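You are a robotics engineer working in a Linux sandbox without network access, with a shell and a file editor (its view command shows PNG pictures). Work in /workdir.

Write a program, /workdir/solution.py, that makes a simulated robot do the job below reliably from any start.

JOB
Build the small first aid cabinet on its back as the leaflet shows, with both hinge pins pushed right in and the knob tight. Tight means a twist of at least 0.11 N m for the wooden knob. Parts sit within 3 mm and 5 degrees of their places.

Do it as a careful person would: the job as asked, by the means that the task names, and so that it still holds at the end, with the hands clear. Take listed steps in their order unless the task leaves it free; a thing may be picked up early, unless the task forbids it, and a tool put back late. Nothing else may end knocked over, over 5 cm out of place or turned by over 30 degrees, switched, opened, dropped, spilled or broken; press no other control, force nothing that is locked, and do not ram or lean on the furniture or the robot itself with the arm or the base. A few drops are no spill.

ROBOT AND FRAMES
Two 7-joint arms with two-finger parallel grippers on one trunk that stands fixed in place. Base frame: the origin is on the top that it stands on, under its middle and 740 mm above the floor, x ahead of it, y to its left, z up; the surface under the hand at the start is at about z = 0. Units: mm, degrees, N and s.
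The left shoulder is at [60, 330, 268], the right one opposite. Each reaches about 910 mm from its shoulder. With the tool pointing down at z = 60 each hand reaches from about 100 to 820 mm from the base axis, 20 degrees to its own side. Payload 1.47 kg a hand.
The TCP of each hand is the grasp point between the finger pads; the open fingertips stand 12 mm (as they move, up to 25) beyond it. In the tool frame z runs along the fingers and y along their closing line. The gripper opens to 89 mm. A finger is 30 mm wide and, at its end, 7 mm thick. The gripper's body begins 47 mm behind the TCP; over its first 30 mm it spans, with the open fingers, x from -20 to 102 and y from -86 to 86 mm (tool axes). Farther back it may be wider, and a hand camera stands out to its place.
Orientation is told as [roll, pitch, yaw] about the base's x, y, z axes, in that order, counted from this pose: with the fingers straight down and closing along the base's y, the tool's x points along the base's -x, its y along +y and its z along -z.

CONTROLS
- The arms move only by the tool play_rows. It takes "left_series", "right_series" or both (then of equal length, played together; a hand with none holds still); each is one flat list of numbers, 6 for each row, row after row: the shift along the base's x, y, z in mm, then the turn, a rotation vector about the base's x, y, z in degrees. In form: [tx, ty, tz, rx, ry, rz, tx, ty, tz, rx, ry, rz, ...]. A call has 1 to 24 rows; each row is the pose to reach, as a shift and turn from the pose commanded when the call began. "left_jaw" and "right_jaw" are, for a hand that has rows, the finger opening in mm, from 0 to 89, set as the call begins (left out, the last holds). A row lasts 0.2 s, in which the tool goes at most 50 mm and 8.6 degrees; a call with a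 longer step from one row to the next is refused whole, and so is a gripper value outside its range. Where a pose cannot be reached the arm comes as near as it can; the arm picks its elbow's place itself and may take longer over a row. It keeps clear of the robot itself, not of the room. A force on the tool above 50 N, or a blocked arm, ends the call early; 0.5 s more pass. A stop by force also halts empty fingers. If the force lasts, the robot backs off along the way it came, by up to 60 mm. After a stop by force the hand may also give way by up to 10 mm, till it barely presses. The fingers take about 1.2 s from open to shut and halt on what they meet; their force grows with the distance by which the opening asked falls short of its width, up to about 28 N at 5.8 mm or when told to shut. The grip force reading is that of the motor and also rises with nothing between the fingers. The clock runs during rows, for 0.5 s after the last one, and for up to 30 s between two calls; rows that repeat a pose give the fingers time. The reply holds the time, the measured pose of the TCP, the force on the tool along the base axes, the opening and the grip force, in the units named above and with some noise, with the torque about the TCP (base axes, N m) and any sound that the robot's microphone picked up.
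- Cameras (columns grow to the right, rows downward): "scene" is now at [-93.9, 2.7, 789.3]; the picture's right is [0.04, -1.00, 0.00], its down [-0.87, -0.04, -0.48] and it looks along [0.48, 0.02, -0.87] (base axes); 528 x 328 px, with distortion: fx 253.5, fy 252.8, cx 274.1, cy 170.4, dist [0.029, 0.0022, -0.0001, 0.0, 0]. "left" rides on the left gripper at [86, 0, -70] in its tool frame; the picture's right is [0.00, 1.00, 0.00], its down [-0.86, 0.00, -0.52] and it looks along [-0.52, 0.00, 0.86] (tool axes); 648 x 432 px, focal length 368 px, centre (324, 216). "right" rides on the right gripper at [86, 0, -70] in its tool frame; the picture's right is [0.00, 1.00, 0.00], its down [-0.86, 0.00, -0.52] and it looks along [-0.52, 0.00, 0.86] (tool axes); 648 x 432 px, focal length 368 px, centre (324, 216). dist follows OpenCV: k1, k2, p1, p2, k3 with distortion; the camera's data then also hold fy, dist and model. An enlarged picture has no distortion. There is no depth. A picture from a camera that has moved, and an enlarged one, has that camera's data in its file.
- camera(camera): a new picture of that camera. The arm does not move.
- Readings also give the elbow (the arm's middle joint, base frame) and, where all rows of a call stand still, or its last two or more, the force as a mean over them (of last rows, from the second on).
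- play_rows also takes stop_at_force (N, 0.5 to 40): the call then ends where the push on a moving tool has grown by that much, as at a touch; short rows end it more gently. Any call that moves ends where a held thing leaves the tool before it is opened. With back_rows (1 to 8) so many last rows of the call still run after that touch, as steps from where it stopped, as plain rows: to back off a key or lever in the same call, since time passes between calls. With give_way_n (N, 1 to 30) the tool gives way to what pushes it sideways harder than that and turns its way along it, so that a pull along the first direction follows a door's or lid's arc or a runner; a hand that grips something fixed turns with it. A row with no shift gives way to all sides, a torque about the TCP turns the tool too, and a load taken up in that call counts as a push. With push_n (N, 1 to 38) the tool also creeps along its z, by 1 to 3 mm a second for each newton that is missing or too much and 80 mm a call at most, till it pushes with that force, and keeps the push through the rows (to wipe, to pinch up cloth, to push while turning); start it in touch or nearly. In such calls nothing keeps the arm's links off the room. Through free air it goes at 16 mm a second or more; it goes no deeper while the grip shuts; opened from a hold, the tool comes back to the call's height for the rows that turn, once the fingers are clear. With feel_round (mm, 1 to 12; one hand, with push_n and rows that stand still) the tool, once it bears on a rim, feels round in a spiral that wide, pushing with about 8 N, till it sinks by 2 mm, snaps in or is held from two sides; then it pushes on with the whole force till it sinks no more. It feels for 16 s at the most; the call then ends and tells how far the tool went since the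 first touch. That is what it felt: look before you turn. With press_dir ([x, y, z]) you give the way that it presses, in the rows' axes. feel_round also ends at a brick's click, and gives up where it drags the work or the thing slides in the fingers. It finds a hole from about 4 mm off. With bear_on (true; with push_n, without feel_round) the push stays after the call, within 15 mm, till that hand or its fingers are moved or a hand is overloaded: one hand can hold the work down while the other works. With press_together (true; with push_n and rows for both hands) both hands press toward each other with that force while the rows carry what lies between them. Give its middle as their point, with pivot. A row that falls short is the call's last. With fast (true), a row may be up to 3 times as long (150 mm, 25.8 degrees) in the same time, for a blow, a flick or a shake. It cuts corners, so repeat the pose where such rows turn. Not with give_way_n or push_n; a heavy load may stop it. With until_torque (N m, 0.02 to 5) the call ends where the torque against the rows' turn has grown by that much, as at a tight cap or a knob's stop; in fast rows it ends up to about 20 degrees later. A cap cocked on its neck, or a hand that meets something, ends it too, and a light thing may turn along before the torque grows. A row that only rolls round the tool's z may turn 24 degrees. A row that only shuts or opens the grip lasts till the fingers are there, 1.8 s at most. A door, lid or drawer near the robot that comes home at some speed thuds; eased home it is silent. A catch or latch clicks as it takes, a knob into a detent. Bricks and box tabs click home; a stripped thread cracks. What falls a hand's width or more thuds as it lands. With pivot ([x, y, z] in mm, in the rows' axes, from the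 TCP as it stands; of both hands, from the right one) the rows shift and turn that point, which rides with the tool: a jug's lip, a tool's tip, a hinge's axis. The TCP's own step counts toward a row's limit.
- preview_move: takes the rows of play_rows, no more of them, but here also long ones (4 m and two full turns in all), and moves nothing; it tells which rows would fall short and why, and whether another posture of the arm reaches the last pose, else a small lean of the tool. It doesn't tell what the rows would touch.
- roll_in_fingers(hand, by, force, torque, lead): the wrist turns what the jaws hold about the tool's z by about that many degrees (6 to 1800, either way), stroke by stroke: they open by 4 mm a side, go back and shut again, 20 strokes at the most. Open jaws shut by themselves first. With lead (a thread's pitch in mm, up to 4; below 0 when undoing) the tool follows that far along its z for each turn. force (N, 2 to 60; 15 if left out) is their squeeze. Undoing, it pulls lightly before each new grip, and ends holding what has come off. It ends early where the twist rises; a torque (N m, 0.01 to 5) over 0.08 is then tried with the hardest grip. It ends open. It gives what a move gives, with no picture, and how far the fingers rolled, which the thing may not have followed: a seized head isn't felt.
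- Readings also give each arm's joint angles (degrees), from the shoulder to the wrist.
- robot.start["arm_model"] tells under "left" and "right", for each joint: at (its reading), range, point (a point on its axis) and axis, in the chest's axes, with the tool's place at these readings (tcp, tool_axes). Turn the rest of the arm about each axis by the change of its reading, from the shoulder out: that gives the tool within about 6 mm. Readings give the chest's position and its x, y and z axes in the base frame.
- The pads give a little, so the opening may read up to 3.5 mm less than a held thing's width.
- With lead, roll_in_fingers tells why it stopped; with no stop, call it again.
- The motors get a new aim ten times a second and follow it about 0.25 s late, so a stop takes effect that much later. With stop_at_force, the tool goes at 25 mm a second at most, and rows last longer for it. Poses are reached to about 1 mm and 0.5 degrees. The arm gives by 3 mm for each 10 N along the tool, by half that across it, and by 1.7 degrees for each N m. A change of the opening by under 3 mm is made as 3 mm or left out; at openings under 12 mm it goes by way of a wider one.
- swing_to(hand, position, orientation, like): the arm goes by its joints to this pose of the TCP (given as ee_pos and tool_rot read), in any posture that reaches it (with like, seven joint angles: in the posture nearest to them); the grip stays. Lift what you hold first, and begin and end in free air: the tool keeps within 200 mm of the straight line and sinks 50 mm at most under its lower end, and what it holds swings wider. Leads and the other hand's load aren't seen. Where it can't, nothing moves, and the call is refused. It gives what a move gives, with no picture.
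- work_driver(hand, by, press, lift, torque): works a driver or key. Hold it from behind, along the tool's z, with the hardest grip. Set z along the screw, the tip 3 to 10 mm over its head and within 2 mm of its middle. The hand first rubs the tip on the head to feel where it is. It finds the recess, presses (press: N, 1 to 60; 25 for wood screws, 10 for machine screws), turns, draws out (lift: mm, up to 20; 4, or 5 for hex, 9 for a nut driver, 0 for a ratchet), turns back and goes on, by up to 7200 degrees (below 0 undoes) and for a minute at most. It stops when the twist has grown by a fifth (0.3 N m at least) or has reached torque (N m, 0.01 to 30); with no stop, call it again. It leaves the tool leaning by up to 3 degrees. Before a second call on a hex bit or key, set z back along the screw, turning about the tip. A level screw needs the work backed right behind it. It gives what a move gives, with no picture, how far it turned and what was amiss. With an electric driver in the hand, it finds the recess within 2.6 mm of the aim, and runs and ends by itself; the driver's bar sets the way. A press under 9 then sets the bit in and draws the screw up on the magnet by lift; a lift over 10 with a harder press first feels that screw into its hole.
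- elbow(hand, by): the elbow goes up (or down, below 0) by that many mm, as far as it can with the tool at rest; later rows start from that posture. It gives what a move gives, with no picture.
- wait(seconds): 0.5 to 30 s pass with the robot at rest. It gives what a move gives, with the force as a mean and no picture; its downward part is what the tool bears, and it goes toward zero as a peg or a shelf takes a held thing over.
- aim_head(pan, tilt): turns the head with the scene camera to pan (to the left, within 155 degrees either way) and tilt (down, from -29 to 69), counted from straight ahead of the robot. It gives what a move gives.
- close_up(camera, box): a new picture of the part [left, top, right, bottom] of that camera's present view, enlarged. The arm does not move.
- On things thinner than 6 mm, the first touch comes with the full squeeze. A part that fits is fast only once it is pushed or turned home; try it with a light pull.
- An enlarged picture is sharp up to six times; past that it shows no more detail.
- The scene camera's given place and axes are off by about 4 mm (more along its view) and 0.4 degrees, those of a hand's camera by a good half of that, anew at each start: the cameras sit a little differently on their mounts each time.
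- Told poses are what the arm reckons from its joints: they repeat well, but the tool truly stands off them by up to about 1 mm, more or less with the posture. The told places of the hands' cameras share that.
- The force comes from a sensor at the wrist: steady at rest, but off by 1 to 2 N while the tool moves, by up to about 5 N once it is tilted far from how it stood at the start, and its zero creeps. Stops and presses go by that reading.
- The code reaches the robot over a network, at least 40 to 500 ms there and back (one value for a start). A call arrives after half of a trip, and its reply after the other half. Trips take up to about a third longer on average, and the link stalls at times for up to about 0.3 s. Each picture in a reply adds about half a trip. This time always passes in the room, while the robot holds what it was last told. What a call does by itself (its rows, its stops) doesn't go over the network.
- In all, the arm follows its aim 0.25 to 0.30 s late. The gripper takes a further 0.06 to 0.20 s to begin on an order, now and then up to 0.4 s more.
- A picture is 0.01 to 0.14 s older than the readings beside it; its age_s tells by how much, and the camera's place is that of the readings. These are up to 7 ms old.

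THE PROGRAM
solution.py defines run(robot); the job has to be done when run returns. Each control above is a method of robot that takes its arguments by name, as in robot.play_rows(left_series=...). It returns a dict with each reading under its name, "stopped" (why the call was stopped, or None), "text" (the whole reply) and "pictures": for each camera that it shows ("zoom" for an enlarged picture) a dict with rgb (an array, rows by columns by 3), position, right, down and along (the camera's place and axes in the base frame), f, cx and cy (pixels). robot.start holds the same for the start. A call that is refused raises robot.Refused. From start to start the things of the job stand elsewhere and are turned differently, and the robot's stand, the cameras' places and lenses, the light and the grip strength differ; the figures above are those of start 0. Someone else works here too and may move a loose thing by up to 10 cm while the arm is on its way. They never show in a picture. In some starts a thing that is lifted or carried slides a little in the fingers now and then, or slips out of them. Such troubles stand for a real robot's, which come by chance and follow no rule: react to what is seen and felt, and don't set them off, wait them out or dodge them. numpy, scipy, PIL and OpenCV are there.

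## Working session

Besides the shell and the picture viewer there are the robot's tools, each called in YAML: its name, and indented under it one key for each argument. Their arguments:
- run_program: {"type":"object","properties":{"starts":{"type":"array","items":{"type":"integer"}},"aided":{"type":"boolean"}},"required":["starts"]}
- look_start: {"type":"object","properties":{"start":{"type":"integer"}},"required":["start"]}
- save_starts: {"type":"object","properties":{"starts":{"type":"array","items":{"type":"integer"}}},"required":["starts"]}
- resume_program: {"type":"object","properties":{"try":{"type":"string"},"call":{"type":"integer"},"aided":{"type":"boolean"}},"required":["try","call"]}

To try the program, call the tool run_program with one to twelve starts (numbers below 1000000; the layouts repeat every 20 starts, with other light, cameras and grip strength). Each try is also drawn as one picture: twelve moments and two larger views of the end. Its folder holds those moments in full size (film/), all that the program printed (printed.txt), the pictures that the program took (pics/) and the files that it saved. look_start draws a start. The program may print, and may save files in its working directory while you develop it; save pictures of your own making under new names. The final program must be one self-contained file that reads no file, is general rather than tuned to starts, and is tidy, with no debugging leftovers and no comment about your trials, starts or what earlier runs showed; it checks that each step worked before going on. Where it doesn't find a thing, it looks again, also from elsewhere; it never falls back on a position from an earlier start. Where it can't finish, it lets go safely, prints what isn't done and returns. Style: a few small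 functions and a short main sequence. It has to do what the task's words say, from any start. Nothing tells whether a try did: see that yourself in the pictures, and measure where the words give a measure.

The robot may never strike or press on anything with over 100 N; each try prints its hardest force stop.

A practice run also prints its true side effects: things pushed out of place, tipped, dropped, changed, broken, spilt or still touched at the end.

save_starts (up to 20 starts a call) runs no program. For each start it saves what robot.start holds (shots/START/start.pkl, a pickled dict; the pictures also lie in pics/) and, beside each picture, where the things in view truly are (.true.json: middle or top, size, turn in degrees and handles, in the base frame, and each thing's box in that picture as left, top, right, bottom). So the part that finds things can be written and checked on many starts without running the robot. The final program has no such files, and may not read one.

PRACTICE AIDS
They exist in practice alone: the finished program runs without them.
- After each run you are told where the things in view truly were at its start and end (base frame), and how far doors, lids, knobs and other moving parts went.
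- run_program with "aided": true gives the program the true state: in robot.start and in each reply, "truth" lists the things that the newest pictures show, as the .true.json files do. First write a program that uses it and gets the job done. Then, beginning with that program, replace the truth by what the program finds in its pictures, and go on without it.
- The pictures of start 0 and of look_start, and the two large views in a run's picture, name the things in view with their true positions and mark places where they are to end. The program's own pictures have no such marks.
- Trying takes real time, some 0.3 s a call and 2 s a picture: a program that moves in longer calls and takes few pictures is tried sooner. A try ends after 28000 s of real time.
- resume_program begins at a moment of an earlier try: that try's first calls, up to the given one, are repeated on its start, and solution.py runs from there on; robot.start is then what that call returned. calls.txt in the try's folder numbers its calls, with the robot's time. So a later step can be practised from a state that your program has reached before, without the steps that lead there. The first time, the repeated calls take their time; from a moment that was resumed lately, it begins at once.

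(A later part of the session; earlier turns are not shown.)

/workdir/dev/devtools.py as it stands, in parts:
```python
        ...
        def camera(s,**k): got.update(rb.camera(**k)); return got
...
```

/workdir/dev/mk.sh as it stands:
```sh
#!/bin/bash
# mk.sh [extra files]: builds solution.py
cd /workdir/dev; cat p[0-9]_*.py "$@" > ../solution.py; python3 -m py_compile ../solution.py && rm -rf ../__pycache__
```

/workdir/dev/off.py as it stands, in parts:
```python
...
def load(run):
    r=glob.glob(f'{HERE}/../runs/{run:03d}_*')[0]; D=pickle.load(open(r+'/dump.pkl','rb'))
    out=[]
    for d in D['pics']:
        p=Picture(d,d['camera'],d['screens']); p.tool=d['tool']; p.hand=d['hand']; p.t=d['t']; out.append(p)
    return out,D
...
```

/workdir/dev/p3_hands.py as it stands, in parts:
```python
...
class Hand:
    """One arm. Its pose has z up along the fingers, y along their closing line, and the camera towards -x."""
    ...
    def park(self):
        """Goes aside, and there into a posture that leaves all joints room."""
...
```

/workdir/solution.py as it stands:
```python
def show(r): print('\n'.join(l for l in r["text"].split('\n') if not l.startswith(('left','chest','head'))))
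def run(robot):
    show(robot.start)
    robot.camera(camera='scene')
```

resume_program:
  try: "runs/044_start110"
  call: 851

```text
start 110: the program ran to its end; ended at 1644 s after 1 calls; force stops 5, the hardest at 94 N; side effects: none; picture: runs/047_start110/film.png
truly, at the start (base frame, mm): cabinet back panel middle [385.0, 20.0, 6.0], turned -90.0 degrees; hinge side middle [365.0, 252.0, 47.0], turned 180.0 degrees; plain side middle [365.0, 201.0, 41.0], turned 180.0 degrees; end board middle [366.0, 421.0, 46.0], turned -90.0 degrees; grooved shelf middle [365.0, 333.0, 42.0], turned -90.0 degrees; end board middle [365.0, 377.0, 46.0], turned -90.0 degrees; grooved shelf middle [365.0, 289.0, 42.0], turned -90.0 degrees; divider middle [355.0, -451.0, 30.0], turned -28.0 degrees; guard rail middle [191.0, 158.0, 6.0], turned -6.0 degrees; guard rail middle [156.0, -40.0, 6.0], turned 22.0 degrees; guard rail middle [224.0, -36.0, 6.0], turned -4.0 degrees; glazed cabinet door middle [360.0, -238.0, 30.0], turned 180.0 degrees; hinge pin middle [231.0, -386.0, 13.0], turned -118.0 degrees; hinge pin middle [271.0, -407.0, 13.0], turned -118.0 degrees; wooden knob middle [577.0, -288.0, 15.0], turned -128.0 degrees; leaflet middle [622.0, 19.0, 133.0], turned -90.0 degrees
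truly, at the end (base frame, mm): cabinet back panel middle [385.0, 20.0, 6.0], turned -90.0 degrees; hinge side middle [295.0, 21.0, 46.0], turned -90.0 degrees; plain side middle [468.0, 20.0, 40.0], turned 90.0 degrees; end board middle [385.0, -106.0, 45.0], turned -90.0 degrees; grooved shelf middle [386.0, -22.0, 41.0], turned 90.0 degrees; end board middle [386.0, 146.0, 45.0], turned -90.0 degrees; grooved shelf middle [386.0, 62.0, 41.0], turned -90.0 degrees; divider middle [386.0, 21.0, 37.0], turned 90.0 degrees; guard rail middle [384.0, 36.0, 72.0], turned 90.0 degrees; guard rail middle [385.0, 120.0, 72.0], turned -90.0 degrees; guard rail middle [384.0, -47.0, 72.0], turned -90.0 degrees; glazed cabinet door middle [377.0, 20.0, 90.0], turned -91.0 degrees; wooden knob middle [455.0, 19.0, 108.0], turned 172.0 degrees; leaflet middle [625.0, 55.0, 133.0], turned -91.0 degrees; red knob middle [305.0, 565.0, 16.0], turned -90.0 degrees; door rest middle [360.0, -245.0, 9.0], turned 0.0 degrees
t: 1644.0
right_ee_pos: [458.9, 20.0, 135.3]
right_tool_rot: [8.5, 6.7, 50.2]
right_contact_force: [0.7, -0.1, -0.4]
right_mean force: [0.68, 0.03, -0.19]
right_ft_torque: [0.02, 0.12, 0.0]
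right_grip_width: 44.2
right_finger_force: 0.1
right_joint angles: [56.9, 24.6, -21.4, 100.6, 17.0, 65.9, 158.6]
right_elbow: [166.9, -201.0, 514.0]
stops so far: 6, the hardest at 94 N
fingers rolled: 1030.0
strokes: 6
```

resume_program:
  try: "runs/044_start110"
  call: 854

```text
start 110: the program ran to its end; ended at 1656 s after 1 calls; force stops 0; side effects: none; picture: runs/048_start110/film.png
truly, at the start (base frame, mm): cabinet back panel middle [385.0, 20.0, 6.0], turned -90.0 degrees; hinge side middle [365.0, 252.0, 47.0], turned 180.0 degrees; plain side middle [365.0, 201.0, 41.0], turned 180.0 degrees; end board middle [366.0, 421.0, 46.0], turned -90.0 degrees; grooved shelf middle [365.0, 333.0, 42.0], turned -90.0 degrees; end board middle [365.0, 377.0, 46.0], turned -90.0 degrees; grooved shelf middle [365.0, 289.0, 42.0], turned -90.0 degrees; divider middle [355.0, -451.0, 30.0], turned -28.0 degrees; guard rail middle [191.0, 158.0, 6.0], turned -6.0 degrees; guard rail middle [156.0, -40.0, 6.0], turned 22.0 degrees; guard rail middle [224.0, -36.0, 6.0], turned -4.0 degrees; glazed cabinet door middle [360.0, -238.0, 30.0], turned 180.0 degrees; hinge pin middle [231.0, -386.0, 13.0], turned -118.0 degrees; hinge pin middle [271.0, -407.0, 13.0], turned -118.0 degrees; wooden knob middle [577.0, -288.0, 15.0], turned -128.0 degrees; leaflet middle [622.0, 19.0, 133.0], turned -90.0 degrees
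truly, at the end (base frame, mm): cabinet back panel middle [385.0, 20.0, 6.0], turned -90.0 degrees; hinge side middle [295.0, 21.0, 46.0], turned -90.0 degrees; plain side middle [468.0, 20.0, 40.0], turned 90.0 degrees; end board middle [385.0, -106.0, 45.0], turned -90.0 degrees; grooved shelf middle [386.0, -22.0, 41.0], turned 90.0 degrees; end board middle [386.0, 146.0, 45.0], turned -90.0 degrees; grooved shelf middle [386.0, 62.0, 41.0], turned -90.0 degrees; divider middle [386.0, 21.0, 37.0], turned 90.0 degrees; guard rail middle [384.0, 36.0, 72.0], turned 90.0 degrees; guard rail middle [385.0, 120.0, 72.0], turned -90.0 degrees; guard rail middle [384.0, -47.0, 72.0], turned -90.0 degrees; glazed cabinet door middle [377.0, 20.0, 90.0], turned -91.0 degrees; wooden knob middle [455.0, 19.0, 108.0], turned 172.0 degrees; leaflet middle [625.0, 55.0, 133.0], turned -91.0 degrees; red knob middle [305.0, 565.0, 16.0], turned -90.0 degrees; door rest middle [360.0, -245.0, 9.0], turned 0.0 degrees
t: 1655.8
right_ee_pos: [459.6, 20.4, 135.8]
right_tool_rot: [-0.4, 9.6, -0.5]
right_contact_force: [0.6, 0.1, -0.3]
right_mean force: [0.48, 0.0, -0.29]
right_ft_torque: [-0.02, 0.11, 0.01]
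right_grip_width: 44.2
right_finger_force: 0.1
right_joint angles: [22.0, 24.0, 19.7, 101.4, -2.2, 63.4, -137.9]
right_elbow: [205.9, -252.0, 516.0]
right joints allow a turn about the tool's z of: [330.0, -40.0]
stops so far: 6, the hardest at 94 N
```

resume_program:
  try: "runs/044_start110"
  call: 850

```text
start 110: the program ran to its end; ended at 1585 s after 1 calls; force stops 5, the hardest at 94 N; side effects: cab knob is still touched; picture: runs/049_start110/film.png
truly, at the start (base frame, mm): cabinet back panel middle [385.0, 20.0, 6.0], turned -90.0 degrees; hinge side middle [365.0, 252.0, 47.0], turned 180.0 degrees; plain side middle [365.0, 201.0, 41.0], turned 180.0 degrees; end board middle [366.0, 421.0, 46.0], turned -90.0 degrees; grooved shelf middle [365.0, 333.0, 42.0], turned -90.0 degrees; end board middle [365.0, 377.0, 46.0], turned -90.0 degrees; grooved shelf middle [365.0, 289.0, 42.0], turned -90.0 degrees; divider middle [355.0, -451.0, 30.0], turned -28.0 degrees; guard rail middle [191.0, 158.0, 6.0], turned -6.0 degrees; guard rail middle [156.0, -40.0, 6.0], turned 22.0 degrees; guard rail middle [224.0, -36.0, 6.0], turned -4.0 degrees; glazed cabinet door middle [360.0, -238.0, 30.0], turned 180.0 degrees; hinge pin middle [231.0, -386.0, 13.0], turned -118.0 degrees; hinge pin middle [271.0, -407.0, 13.0], turned -118.0 degrees; wooden knob middle [577.0, -288.0, 15.0], turned -128.0 degrees; leaflet middle [622.0, 19.0, 133.0], turned -90.0 degrees
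truly, at the end (base frame, mm): cabinet back panel middle [385.0, 20.0, 6.0], turned -90.0 degrees; hinge side middle [295.0, 20.0, 46.0], turned -90.0 degrees; plain side middle [468.0, 20.0, 40.0], turned 90.0 degrees; end board middle [385.0, -106.0, 45.0], turned -90.0 degrees; grooved shelf middle [386.0, -22.0, 41.0], turned 90.0 degrees; end board middle [386.0, 146.0, 45.0], turned -90.0 degrees; grooved shelf middle [386.0, 62.0, 41.0], turned -90.0 degrees; divider middle [386.0, 21.0, 37.0], turned 90.0 degrees; guard rail middle [385.0, 36.0, 72.0], turned 90.0 degrees; guard rail middle [385.0, 120.0, 72.0], turned -90.0 degrees; guard rail middle [385.0, -48.0, 72.0], turned -90.0 degrees; glazed cabinet door middle [377.0, 20.0, 90.0], turned -90.0 degrees; wooden knob middle [455.0, 20.0, 111.0], turned 129.0 degrees; leaflet middle [625.0, 55.0, 133.0], turned -91.0 degrees; red knob middle [305.0, 565.0, 16.0], turned -90.0 degrees; door rest middle [360.0, -245.0, 9.0], turned 0.0 degrees
t: 1584.2
right_ee_pos: [459.9, 20.4, 135.5]
right_tool_rot: [-0.3, 9.9, 0.0]
right_contact_force: [0.6, 0.2, 0.4]
right_ft_torque: [-0.02, 0.08, 0.01]
right_grip_width: 29.4
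right_finger_force: 25.0
right_joint angles: [71.8, 28.5, -39.2, 100.1, 24.9, 68.0, -156.7]
right_elbow: [146.1, -174.1, 506.0]
right joints allow a turn about the tool's z of: [350.0, -20.0]
stops so far: 6, the hardest at 94 N
stopped in row 3 (right hand): the force on the tool changed by as much as was asked; the commanded pose now lies on the row's line, as far along as the tool got
```

```bash
cd /workdir/dev; sed -n '800,850p' ../runs/044_start110/calls.txt | tr '\n' ';'; echo; W=230 ./lg 45 110 1330 1600 | grep -v -E "offset|cand|INHAND" | tail -60
```

```text
800 1474.3 s play_rows;801 1474.6 s preview_move;802 1478.3 s play_rows;803 1479.4 s elbow;804 1480.8 s play_rows;805 1481.1 s camera;806 1486.3 s play_rows;807 1486.6 s preview_move;808 1487.7 s elbow;809 1491.7 s play_rows;810 1493.1 s play_rows;811 1493.3 s camera;812 1494.1 s preview_move;813 1496.2 s play_rows;814 1497.5 s play_rows;815 1497.8 s camera;816 1498.6 s preview_move;817 1500.4 s play_rows;818 1502.0 s play_rows;819 1502.3 s preview_move;820 1503.3 s play_rows;821 1507.6 s play_rows;822 1507.9 s preview_move;823 1510.0 s play_rows;824 1510.2 s preview_move;825 1514.0 s play_rows;826 1515.8 s play_rows;827 1517.6 s play_rows;828 1517.9 s camera;829 1519.4 s play_rows;830 1522.8 s play_rows;831 1524.4 s play_rows;832 1526.4 s play_rows;833 1532.7 s play_rows;834 1536.8 s play_rows;835 1541.6 s play_rows;836 1547.0 s play_rows;837 1552.4 s play_rows;838 1553.6 s play_rows;839 1554.7 s elbow;840 1561.0 s play_rows;841 1565.3 s play_rows;842 1566.3 s play_rows;843 1568.1 s play_rows;844 1568.4 s camera;845 1570.4 s play_rows;846 1574.9 s play_rows;847 1577.5 s play_rows;848 1580.0 s play_rows;849 1582.9 s play_rows;850 1584.2 s play_rows;
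 1331.9 r n=1 goal [347.4 195.1 190. 0. -0.1 -89.6] err [-0.1 0.2 0.8 -0. 0.1 0.] F [0. -0.1 0.] M [0.02 0.02 -0.01] w 59.5 q7 -18.8 
 1337.6 r n=18 goal [310. -500. 300. 0. 0. -90.] err [1.2 -1.1 -0.2 -0. -0. -0.1] F [-0.2 -0.4 0.3] M [0.06 -0.01 -0.01] w 59.5 q7 -99.4 
 1340.5 r n=3 goal [310. -500. 300. 0. 0. -90.] err [0.3 0.6 -0.1 0. 0.1 -0.1] F [-0.3 0.3 0.5] M [-0.04 -0.03 0.] w 59.5 q7 -112.6 
 1340.5 >> find right knob
 1343.5 r n=1 {'right_jaw': 89.0} goal [309.6 -500.2 299.5 0. 0.1 -90.] err [-0.1 0.8 0.2 0. -0. -0.1] F [-0.2 0.1 0.3] M [-0.01 -0.01 -0.01] w 88.3 q7 -123.8 
 1345.8 r n=6 goal [481.59 -419.54 232.65 0. 21. -90.] err [-0.88 0.41 0.25 -0.34 -0. 0.09] F [0.5 -0.3 0.3] M [0.04 0.08 0.01] w 88.3 q7 -119.6 
 1347.2 r n=3 goal [481.59 -419.54 232.65 0. 21. -90.] err [0.73 -0.49 -0.32 0.33 -0.1 0.19] F [0. -0.5 0.6] M [0.03 0.02 -0.01] w 88.3 q7 -120.2 
 1347.2 PIC 137 right [481.1 -420.1 232.1 0.4 20.9 -89.8]
 1347.2 >> take right knob
 1350.0 r n=5 goal [577.01 -267.45 190. 0. 0. -90.] err [-0.15 -0.21 -0.2 -0.1 0.1 -0.3] F [-0.3 0.3 0.3] M [-0.04 -0.04 0.] w 88.3 q7 -80.4 
 1351.8 r n=5 goal [577.01 -267.45 104. 0. 0. -90.] err [-0.05 -0.11 0.4 0.2 -0.3 0.3] F [0.3 -0.1 0.] M [0.02 0.06 0.] w 88.3 q7 -78.7 
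 1353.6 r n=1 {'right_jaw': 40.0} goal [576.9 -267.4 104.4 0.2 -0.3 -89.7] err [0. 0. 0. -0. -0. -0.] F [0.3 -0.2 0.] M [0.03 0.06 0.] w 39.7 q7 -78.7 
 1353.6 PIC 138 right [576.9 -267.4 104.4 0.2 -0.3 -89.7]
 1353.6 FIT straddle KNOB pic 138 moved [-0.84 0.15 0.06 -0. -0. -0.] like 0.98 -> [576.86 -288.28 30.06 -0. -0. 90.]
 1355.4 r n=3 goal [576.86 -288.28 94.06 0. 0. -90.] err [0.32 -0.36 0.24 -0.2 0.2 -0.2] F [-0.3 0.1 0.] M [-0.01 -0.04 0.] w 39.7 q7 -81.3 
 1358.6 r n=12 touch=6 goal [576.5 -288.6 39.3 -0.2 0.2 -90.2] err [0.1 0.1 0.1 0.1 0.3 0.1] F [-0.4 -0.7 1.3] M [0.15 -0.02 0.03] w 39.7 q7 -79.3 
 1360.2 r n=1 {'right_jaw': 0.0} goal [576.86 -288.28 39.06 0. 0. -90.] err [-0.48 0.14 0.34 -0. 0.1 -0.1] F [-0.4 -0.9 2.8] M [0.22 -0.09 0.01] w 29.4 q7 -78.7 
 1362.2 r n=6 touch=15 goal [577. -287.8 63.42 0. 0.1 -90.1] err [0.5 0.2 -0.32 -0.1 -0.3 -0.] F [-0.4 -0.2 0.1] M [0.03 -0.04 -0.01] w 29.4 q7 -79.1 
 1368.4 r n=23 touch=4 goal [475.2 -208.39 63.37 -0.02 0.05 -89.6] err [-0.49 0.2 0.13 -0.08 -0.25 0.] F [0.2 -0.1 0.3] M [0. 0.06 -0.01] w 29.4 q7 -69.4 
 1370.3 r n=5 touch=4 goal [456.66 -193.86 63.42 0. 0.1 -89.51] err [0.24 -0.76 -0.22 0. 0.2 -0.09] F [0.4 -0.2 0.1] M [0.02 0.07 0.] w 29.4 q7 -68.3 
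 1376.2 r n=17 touch=4 goal [456.66 -193.86 157.42 0. 0.1 -89.51] err [-0.56 0.15 -0.12 0.1 0.2 0.31] F [0. 0. 0.] M [0. 0.01 -0.01] w 29.4 q7 -73.8 
 1381.5 r n=17 touch=4 goal [457.14 -194.34 157.42 0. 0.1 -179.51] err [-0.25 0.67 -0.12 -0. -0.2 -0.09] F [0. -0.1 0.2] M [0.03 0.01 0.01] w 29.4 q7 16.6 
 1388.9 r n=23 touch=4 goal [456.43 -63.17 157.37 0. 0.02 -179.55] err [-0.07 -0.17 0.03 0. -0.12 0.05] F [-0.3 -0.3 0.] M [0.05 -0.04 0.01] w 29.4 q7 37.0 
 1393.3 r n=15 touch=4 goal [455.82 20.66 157.42 0. 0.1 -179.51] err [0.12 0.16 -0.02 0.1 0.2 -0.09] F [-0.3 -0.3 -0.2] M [0.05 -0.02 0.] w 29.4 q7 49.2 
 1393.3 >> insert right
 1394.3 r n=1 {'right_jaw': 0.0} goal [455.7 20.5 157.4 0.1 0.3 -179.6] err [0. -0. -0.2 -0. 0. -0.] F [-0.2 -0.5 0.] M [0.08 -0.01 0.] w 29.4 q7 49.2 
 1396.1 r n=5 goal [477.66 20.67 165.32 0.1 0.3 -179.6] err [-0.04 0.37 0.08 -0. 0. -0.] F [-0.1 -0.2 -0.1] M [0.03 0. -0.01] w 29.4 q7 48.9 
 1396.1 PIC 139 right [477.7 20.3 165.4 0.1 0.3 -179.6]
 1396.1 FIT refit joined pic 139 moved [0.75 -0.54 0.62 0.02 -0.01 0.07] like 0.43 -> [384.31 19.31 12.71 0.02 -0.01 -89.45]
 1398.4 r n=5 goal [455.25 23.99 165.4 0. 0.1 -179.45] err [-0.15 -0.31 0. 0.1 -0.2 -0.05] F [0.1 -0.2 -0.1] M [0.03 0.02 0.] w 29.4 q7 49.7 
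 1402.3 r n=18 touch=2 goal [455.4 24.3 135.42 0.1 -0.1 -179.5] err [0.01 -0.39 6.08 -0. -0. -0.1] F [-0.2 -0.1 0.7] M [0.01 -0.02 0.] w 29.4 q7 50.8 STOP16 by as much as was asked; the commanded pose now lies on the row's line, a
 1404.8 r n=9 touch=2 goal [455.29 19.99 136.5 0. 0.1 -179.45] err [0.48 -0.11 2.8 0.1 0.2 0.15] F [-0.4 -0.3 0.3] M [0.05 -0.03 0.] w 29.4 q7 50.4 STOP8 by as much as was asked; the commanded pose now lies on the row's line, as f
 1407.2 r n=9 touch=2 goal [455.89 20. 136.5 0. 0.1 -179.45] err [-0.01 0.3 3.6 -0.4 -0.3 0.15] F [-0.6 0.1 0.2] M [-0.02 -0.03 -0.01] w 29.4 q7 49.4 STOP8 by as much as was asked; the commanded pose now lies on the row's line, as
 1409.6 r n=9 touch=2 goal [455.69 20.4 136.5 0. 0.1 -179.45] err [-0.52 -0.3 4.2 0.5 0.2 -0.15] F [-0.8 -0.3 0.4] M [0.02 -0.03 0.] w 29.4 q7 50.8 STOP7 by as much as was asked; the commanded pose now lies on the row's line, as f
 1412.3 r n=9 touch=2 goal [454.9 19.39 136.5 0. 0.1 -179.45] err [0.3 0.09 -0.1 -0.2 -0.2 0.05] F [-0.3 0.5 0.1] M [0.01 -0.04 0.] w 29.4 q7 49.9 
 1412.3 PROBE right knob True 4 [-0.73 -0.65 0.05]
 1413.6 r n=2 touch=8 goal [454.6 19.3 131.5 -0.2 -0.1 -179.4] err [-0.39 -0.11 3.7 0.1 0. -0.1] F [-0.2 0.5 0.2] M [-0.05 -0.04 -0.02] w 29.4 q7 50.1 STOP2 by as much as was asked; the commanded pose now lies on the row's line, a
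 1477.0 ROLL None [454.3, 17.2, 132.4] 44.5 ['fingers rolled: 1010.0']
 1481.5 r n=18 goal [455. 19.4 132.4 -0.1 -0.1 -179.5] err [-0.2 0.1 -0.1 -0. 0.2 0.] F [-0.2 -0.2 -0.1] M [0.02 -0.02 0.] w 44.5 q7 45.4 
 1545.5 ROLL None [456.3, 19.7, 129.6] 44.5 ['fingers rolled: 1020.0']
 1550.2 r n=20 goal [455. 19.4 129.6 -0.1 -0.1 -179.5] err [0.61 0.59 0.1 -0.2 -0. 0.1] F [-0.2 0.1 0.2] M [-0.01 -0.01 0.] w 44.5 q7 44.1 
 1575.5 ROLL the twist at the wrist rose to the torque asked for [455.5, 17.7, 128.0] 44.5 ['fingers rolled: 122.0']
 1576.7 r n=1 {'right_jaw': 52.5} goal [455.5 17.7 128. -0.2 -0.2 -142.] err [0. -0. 0. 0. -0. -0.] F [-0.1 -0.1 0.2] M [0.01 -0.01 0.01] w 52.5 q7 8.2 
 1578.7 r n=6 goal [455.5 17.7 188. -0.2 -0.2 -142.] err [0.17 -0.76 0.3 0. -0. -0.] F [0. -0.4 0.1] M [0.07 0.03 0.] w 52.5 q7 6.9 
 1578.7 >> check right knob
 1579.8 r n=1 {'right_jaw': 60.0} goal [454.9 18.2 188.3 -0.2 -0.2 -142.] err [-0.08 0.06 -0.1 0. -0. -0.] F [0.2 -0.2 0.] M [0.04 0.05 0.] w 60.5 q7 6.9 
 1581.5 r n=4 goal [418.06 65.48 208.41 -0.2 -0.2 -142.] err [0.19 0.46 -0.11 0. -0. -0.] F [-0.2 -0.1 0.2] M [0.02 -0.02 0.01] w 60.5 q7 13.7 
 1581.5 PIC 140 right [418.2 65. 208.3 -0.2 -0.2 -142.]
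 1581.5 FIT refit joined pic 140 moved [1.08 -0.04 0.33 -0.04 -0.03 -0.38] like 0.57 -> [384.29 18.23 12.41 -0.04 -0.03 -89.83]
 1581.5 FIT check KNOB pic 140 moved [0.44 -0.82 0.33 -0. 0. 0.] like 0.97 -> [455.22 17.62 120.41 -0. 0. 0.17]
 1581.5 LIKE KNOB 140 0.97
 1587.6 r n=15 goal [310. -500. 300. 0. 0. -90.] err [-1. 0.9 0.5 0.1 0.2 -0.3] F [-0.2 -0.1 0.] M [0.01 -0.02 0.] w 60.5 q7 -102.1 
 1591.2 r n=3 goal [310. -500. 300. 0. 0. -90.] err [0.8 -0.6 -0.2 0.1 -0.3 0.2] F [0.1 -0.1 0.3] M [0.03 0.02 0.] w 60.5 q7 -111.7 
```

```bash
cd /workdir/runs/044_start110; python3 - <<'E'
from PIL import Image, ImageDraw
import json,glob
fs=sorted(int(f.split('/')[1].split('_')[0]) for f in glob.glob('pics/*.png'))
fs=[f for f in fs if 830<f<900]
W=Image.new('RGB',(648*3,432*2))
for i,f in enumerate(fs[-6:]):
    im=Image.open(f'pics/{f}_right.png').convert('RGB'); ImageDraw.Draw(im).text((5,5),str(f),fill='yellow'); W.paste(im,(648*(i%3),432*(i//3)))
    j=json.load(open(f'pics/{f}_right.json')); print(f,j['position'],j['along'])
W.save('/workdir/pics/a.png')
for s in range(20):
    for f in sorted(glob.glob(f'/workdir/shots/{s}/pics/*scene*.true.json')):
        t=json.load(open(f)); t=t['things'] if isinstance(t,dict) else t
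        print(s,[ (x['centre'],x['size'],x['yaw'],x.get('tilt')) for x in t if 'leaflet' in x['name']],[x['centre'] for x in t if 'back panel' in x['name']],[x['centre'] for x in t if 'wooden knob' in x['name']])
E
sed -n '785,800p' calls.txt | tr '\n' ';'
```

```text
840 [653.8, -187.9, 192.8] [0.0129, -0.3494, -0.9369]
853 [655.8, -322.4, 195.9] [-0.0049, 0.2665, -0.9638]
867 [387.0, 97.2, 506.8] [0.0052, -0.1774, -0.9841]
874 [481.8, -473.7, 327.4] [-0.0003, -0.1745, -0.9847]
878 [481.0, -253.8, 327.9] [0.0029, -0.1769, -0.9843]
891 [655.6, -341.3, 189.1] [-0.0016, 0.3603, -0.9329]
0 [] [[387.0, 39.0, 6.0]] [[587.0, -291.0, 15.0]]
1 [] [[404.0, -43.0, 6.0]] [[495.0, -521.0, 15.0]]
2 [([632.0, -15.0, 133.0], [420.0, 193.0, 265.0], -90.0, 0)] [[400.0, 5.0, 6.0]] [[385.0, -442.0, 15.0]]
3 [] [[373.0, 38.0, 6.0]] [[505.0, -426.0, 15.0]]
4 [([629.0, -80.0, 133.0], [420.0, 193.0, 265.0], -90.0, 0)] [[381.0, -75.0, 6.0]] [[593.0, -488.0, 15.0]]
5 [] [[384.0, -8.0, 6.0]] [[503.0, -420.0, 15.0]]
6 [([629.0, 20.0, 133.0], [420.0, 193.0, 265.0], -90.0, 0)] [[399.0, 51.0, 6.0]] [[486.0, -386.0, 15.0]]
7 [] [[394.0, 38.0, 6.0]] [[575.0, -392.0, 15.0]]
8 [] [[372.0, 39.0, 6.0]] [[547.0, -395.0, 15.0]]
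9 [([633.0, 37.0, 133.0], [420.0, 193.0, 265.0], -90.0, 0)] [[367.0, 45.0, 6.0]] [[496.0, -375.0, 15.0]]
10 [([622.0, 19.0, 133.0], [420.0, 193.0, 265.0], -90.0, 0)] [[385.0, 20.0, 6.0]] [[577.0, -288.0, 15.0]]
11 [([629.0, -80.0, 133.0], [420.0, 193.0, 265.0], -90.0, 0)] [[386.0, -49.0, 6.0]] [[365.0, -497.0, 15.0]]
12 [] [[387.0, 22.0, 6.0]] [[443.0, -435.0, 15.0]]
13 [([629.0, -80.0, 133.0], [420.0, 193.0, 265.0], -90.0, 0)] [[405.0, -68.0, 6.0]] [[547.0, -500.0, 15.0]]
14 [] [[367.0, 15.0, 6.0]] [[539.0, -319.0, 15.0]]
15 [] [[381.0, 24.0, 6.0]] [[538.0, -359.0, 15.0]]
16 [([629.0, 20.0, 133.0], [420.0, 193.0, 265.0], -90.0, 0)] [[392.0, 34.0, 6.0]] [[432.0, -385.0, 15.0]]
17 [([624.0, -84.0, 133.0], [420.0, 193.0, 265.0], -89.0, 0)] [[385.0, -55.0, 6.0]] [[514.0, -501.0, 15.0]]
18 [([619.0, -20.0, 133.0], [420.0, 193.0, 265.0], -90.0, 0)] [[379.0, 19.0, 6.0]] [[503.0, -407.0, 15.0]]
19 [([579.0, -30.0, 133.0], [420.0, 193.0, 265.0], -90.0, 0)] [[316.0, -19.0, 6.0]] [[497.0, -360.0, 15.0]]
785 1449.5 s play_rows;786 1449.7 s preview_move;787 1453.5 s play_rows;788 1454.6 s elbow;789 1456.4 s play_rows;790 1457.4 s play_rows;791 1457.7 s camera;792 1459.0 s play_rows;793 1460.1 s elbow;794 1461.5 s play_rows;795 1462.6 s elbow;796 1467.8 s play_rows;797 1469.4 s play_rows;798 1471.1 s elbow;799 1472.5 s play_rows;800 1474.3 s play_rows;
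```

View /workdir/pics/a.png

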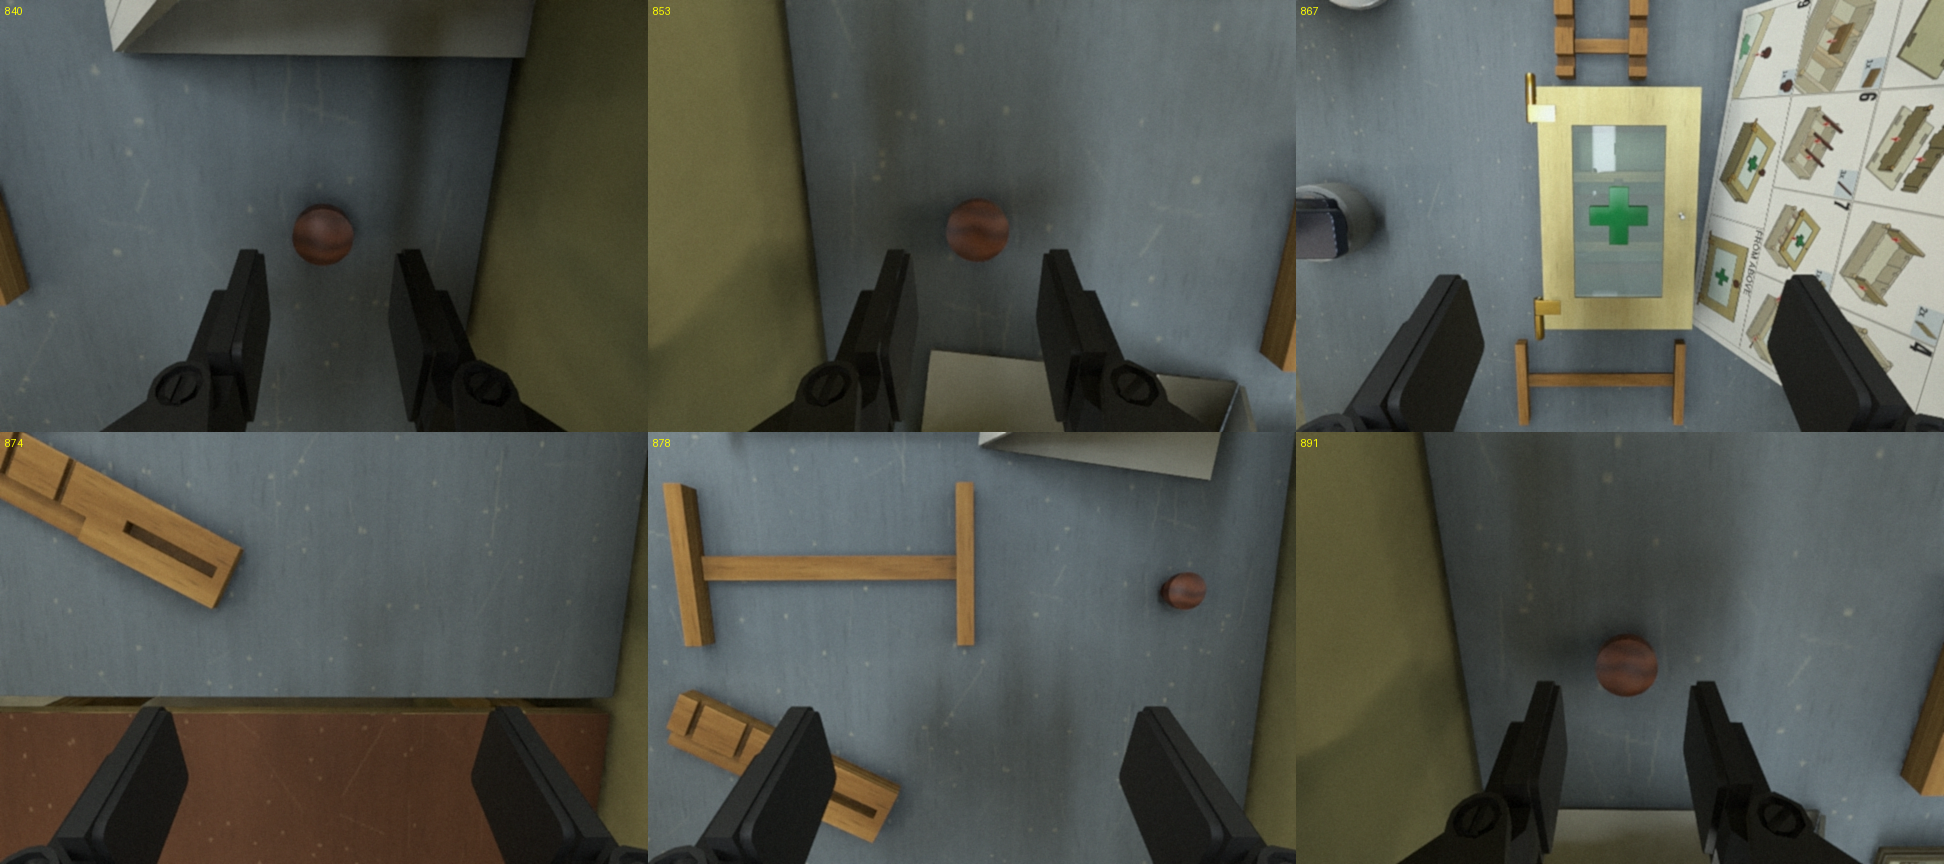

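```bash
cd /workdir/runs/044_start110; sed -n '735,800p' calls.txt | tr '\n' ';'; echo; python3 - <<'E'
import json,glob
fs=sorted(int(f.split('/')[1].split('_')[0]) for f in glob.glob('pics/*.png'))
for f in fs[-18:]:
    j=json.load(open(f'pics/{f}_right.json')); print(f,j['position'],j['along'])
E
cat /workdir/dev/rv.py | head -40; cat /workdir/start0/pics/000_scene.json; ls /workdir/start0/pics
```

```text
735 1377.2 s play_rows;736 1378.7 s play_rows;737 1380.3 s play_rows;738 1381.9 s play_rows;739 1384.7 s play_rows;740 1386.1 s play_rows;741 1387.9 s play_rows;742 1388.1 s preview_move;743 1391.9 s play_rows;744 1393.0 s elbow;745 1394.4 s play_rows;746 1394.6 s camera;747 1399.6 s play_rows;748 1399.8 s preview_move;749 1400.9 s elbow;750 1404.5 s play_rows;751 1405.8 s elbow;752 1407.2 s play_rows;753 1407.5 s camera;754 1408.3 s preview_move;755 1411.7 s play_rows;756 1413.1 s play_rows;757 1413.4 s camera;758 1414.1 s preview_move;759 1416.1 s play_rows;760 1417.5 s play_rows;761 1417.7 s camera;762 1418.5 s preview_move;763 1420.3 s play_rows;764 1422.1 s play_rows;765 1422.4 s preview_move;766 1423.6 s play_rows;767 1423.8 s preview_move;768 1424.8 s play_rows;769 1426.2 s play_rows;770 1428.0 s play_rows;771 1428.2 s preview_move;772 1429.5 s play_rows;773 1429.8 s preview_move;774 1430.8 s play_rows;775 1432.2 s play_rows;776 1434.0 s play_rows;777 1435.8 s play_rows;778 1436.1 s camera;779 1437.6 s play_rows;780 1441.0 s play_rows;781 1441.3 s preview_move;782 1442.9 s play_rows;783 1447.2 s play_rows;784 1447.4 s preview_move;785 1449.5 s play_rows;786 1449.7 s preview_move;787 1453.5 s play_rows;788 1454.6 s elbow;789 1456.4 s play_rows;790 1457.4 s play_rows;791 1457.7 s camera;792 1459.0 s play_rows;793 1460.1 s elbow;794 1461.5 s play_rows;795 1462.6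 s elbow;796 1467.8 s play_rows;797 1469.4 s play_rows;798 1471.1 s elbow;799 1472.5 s play_rows;800 1474.3 s play_rows;
789 [482.0, -362.2, 327.1] [0.0035, -0.1795, -0.9838]
794 [575.9, -181.8, 173.4] [0.0051, -0.5142, -0.8577]
807 [387.5, 98.4, 505.7] [-0.0011, -0.1796, -0.9838]
815 [534.8, -421.7, 328.5] [-0.1711, 0.0056, -0.9852]
819 [481.0, -473.5, 327.9] [0.0018, -0.1763, -0.9843]
823 [480.7, -253.9, 327.7] [0.0033, -0.1762, -0.9843]
840 [653.8, -187.9, 192.8] [0.0129, -0.3494, -0.9369]
853 [655.8, -322.4, 195.9] [-0.0049, 0.2665, -0.9638]
867 [387.0, 97.2, 506.8] [0.0052, -0.1774, -0.9841]
874 [481.8, -473.7, 327.4] [-0.0003, -0.1745, -0.9847]
878 [481.0, -253.8, 327.9] [0.0029, -0.1769, -0.9843]
891 [655.6, -341.3, 189.1] [-0.0016, 0.3603, -0.9329]
908 [368.6, 21.4, 253.6] [0.3607, -0.0004, -0.9327]
929 [385.3, 98.9, 507.0] [0.004, -0.1758, -0.9844]
936 [456.3, 33.8, 315.6] [0.002, -0.4284, -0.9036]
942 [458.0, 253.9, 315.7] [-0.0034, -0.4243, -0.9056]
947 [559.7, 23.7, 265.1] [-0.5206, -0.0045, -0.8538]
956 [539.0, -42.4, 280.1] [-0.5204, 0.0234, -0.8536]
from off import *
def loadr(run,start=None):
    r=glob.glob(f'{HERE}/../runs/{run:03d}_start{"*" if start is None else start}')[0]; D=pickle.load(open(r+'/dump.pkl','rb'))
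    files=sorted((f for f in glob.glob(r+'/pics/*.png') if not os.path.basename(f).startswith('000_')),key=lambda f:int(os.path.basename(f).split('_')[0]))
    files=files[len(files)-len(D['pics']):]
    class L:
        def __getitem__(s,i):
            d=dict(D['pics'][i]); d['rgb']=np.array(Image.open(files[i]).convert('RGB'))
            p=Picture(d,d['camera'],d['screens']); p.__dict__.update({k:d[k] for k in ('tool','hand','t','truth','held','part')}); p.n=i; return p
        def __len__(s): return len(files)
    return L(),D
def shape_of(D,f):
    return joined([(globals()[s],p) for s,p in D['parts'][:f['built']]]) if f['shape']=='joined' else globals()[f['shape']]
def show(run,start,ns,cols=3,k=1.5,out='a'):
    P,D=loadr(run,start); ims=[]
    for n in ns:
        p=P[n]; im=Image.fromarray(p.rgb.astype(np.uint8)).resize((int(648*k),int(432*k)),Image.BICUBIC)
        for f in D['fits']:
            if f['n']==n: im=overlay(p,shape_of(D,f),f['T'],f['screens'],k=k,im=im)
        ImageDraw.Draw(im).text((5,5),str(n),fill='yellow'); ims.append(im)
    mont(ims,cols,out)
if __name__=='__main__':
    ns=[int(x) for x in sys.argv[3].split(',')]
    show(int(sys.argv[1]),sys.argv[2],ns,2 if len(ns)<5 else 3,1.4 if len(ns)<5 else 1)
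{"position": [-93.9, 2.7, 789.3], "right": [0.0403, -0.9992, 0.0], "down": [-0.8739, -0.0353, -0.4848], "along": [0.4844, 0.0195, -0.8746], "f": 253.5, "cx": 274.1, "cy": 170.4, "fy": 252.8, "dist": [0.029, 0.0022, -0.0001, 0.0, 0], "model": "radial", "age_s": 0.032}000_left.json
000_left.png
000_right.json
000_right.png
000_scene.json
000_scene.png
```

View /workdir/runs/044_start110/film.png

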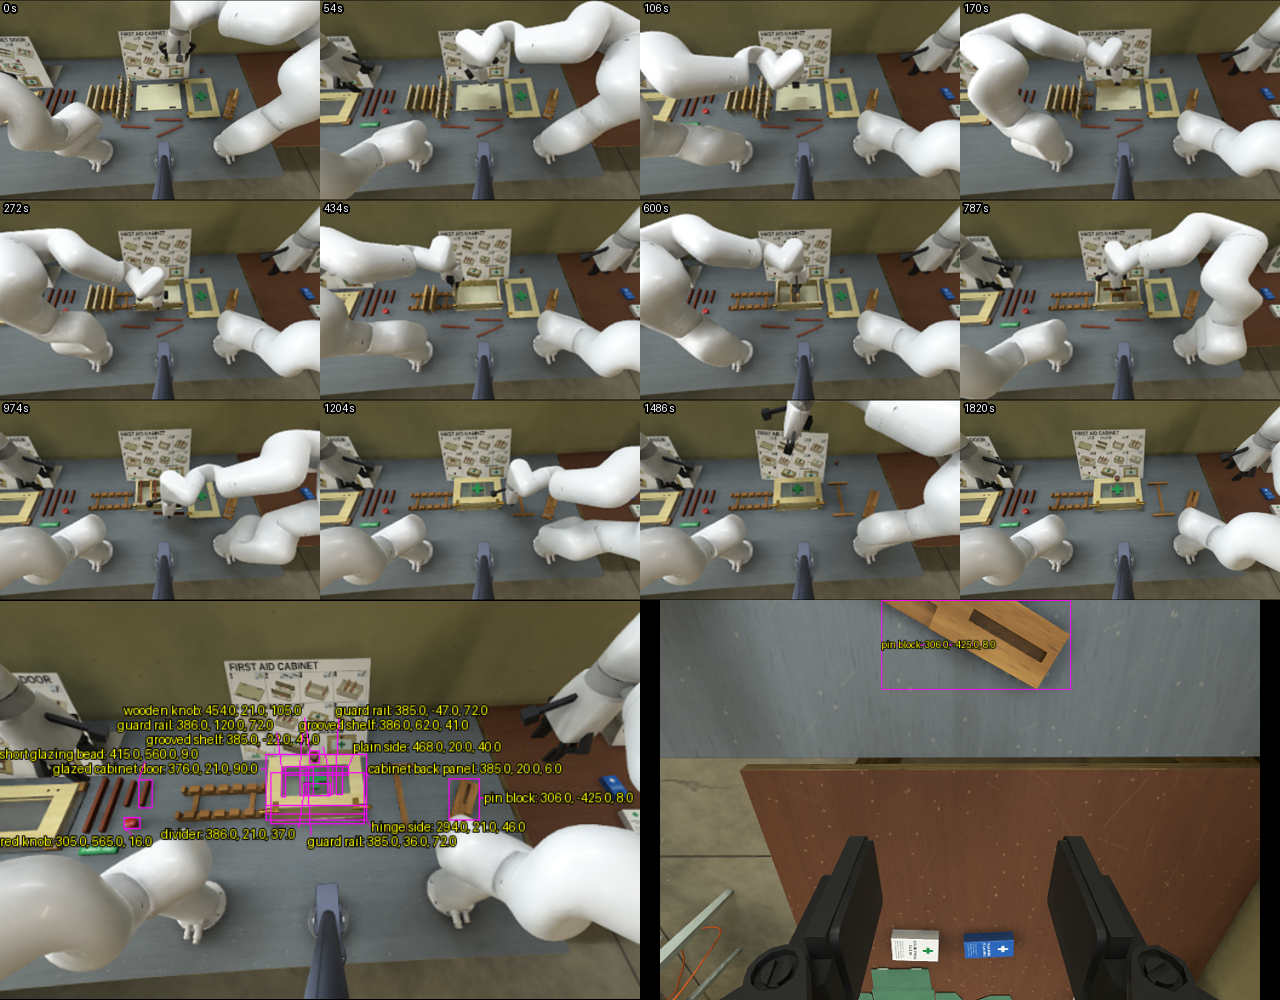

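```bash
cd /workdir/dev; cat > x8.py <<'E'

def run(robot):
    import pickle
    left, right = Hand(robot, "left"), Hand(robot, "right")
    left.park(); right.park()
    r = robot.camera(camera="scene")
    pickle.dump((r["pictures"]["scene"], r.get("truth")), open("scene.pkl", "wb"))
    print([l for l in r["text"].split("\n") if l.startswith("head")])
E
./mk.sh x8.py; cat /workdir/shots/0/pics/000_scene.true.json | head -c 600; python3 - <<'E'
from PIL import Image
import glob
W=Image.new('RGB',(528*4,328*5))
for s in range(20):
    W.paste(Image.open(f'/workdir/shots/{s}/pics/000_scene.png').convert('RGB'),(528*(s%4),328*(s//4)))
W.save('/workdir/pics/a.png')
E
```

```text
{"time_s": 0.0, "things": [{"name": "cabinet back panel", "centre": [387.0, 39.0, 6.0], "size": [280.0, 190.0, 12.0], "yaw": -91.0, "tilt": 0, "foot_top_z": [0.0, 12.0], "box": [228, 135, 309, 186]}, {"name": "hinge side", "centre": [363.0, 278.0, 47.0], "size": [280.0, 26.0, 89.0], "yaw": -169.0, "tilt": 0, "foot_top_z": [2.0, 91.0], "box": [192, 117, 207, 198]}, {"name": "plain side", "centre": [372.0, 228.0, 41.0], "size": [280.0, 12.0, 77.0], "yaw": -169.0, "tilt": 0, "foot_top_z": [2.0, 79.0], "box": [210, 117, 220, 195]}, {"name": "end board", "centre": [331.0, 444.0, 46.0], "size": [12.
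```

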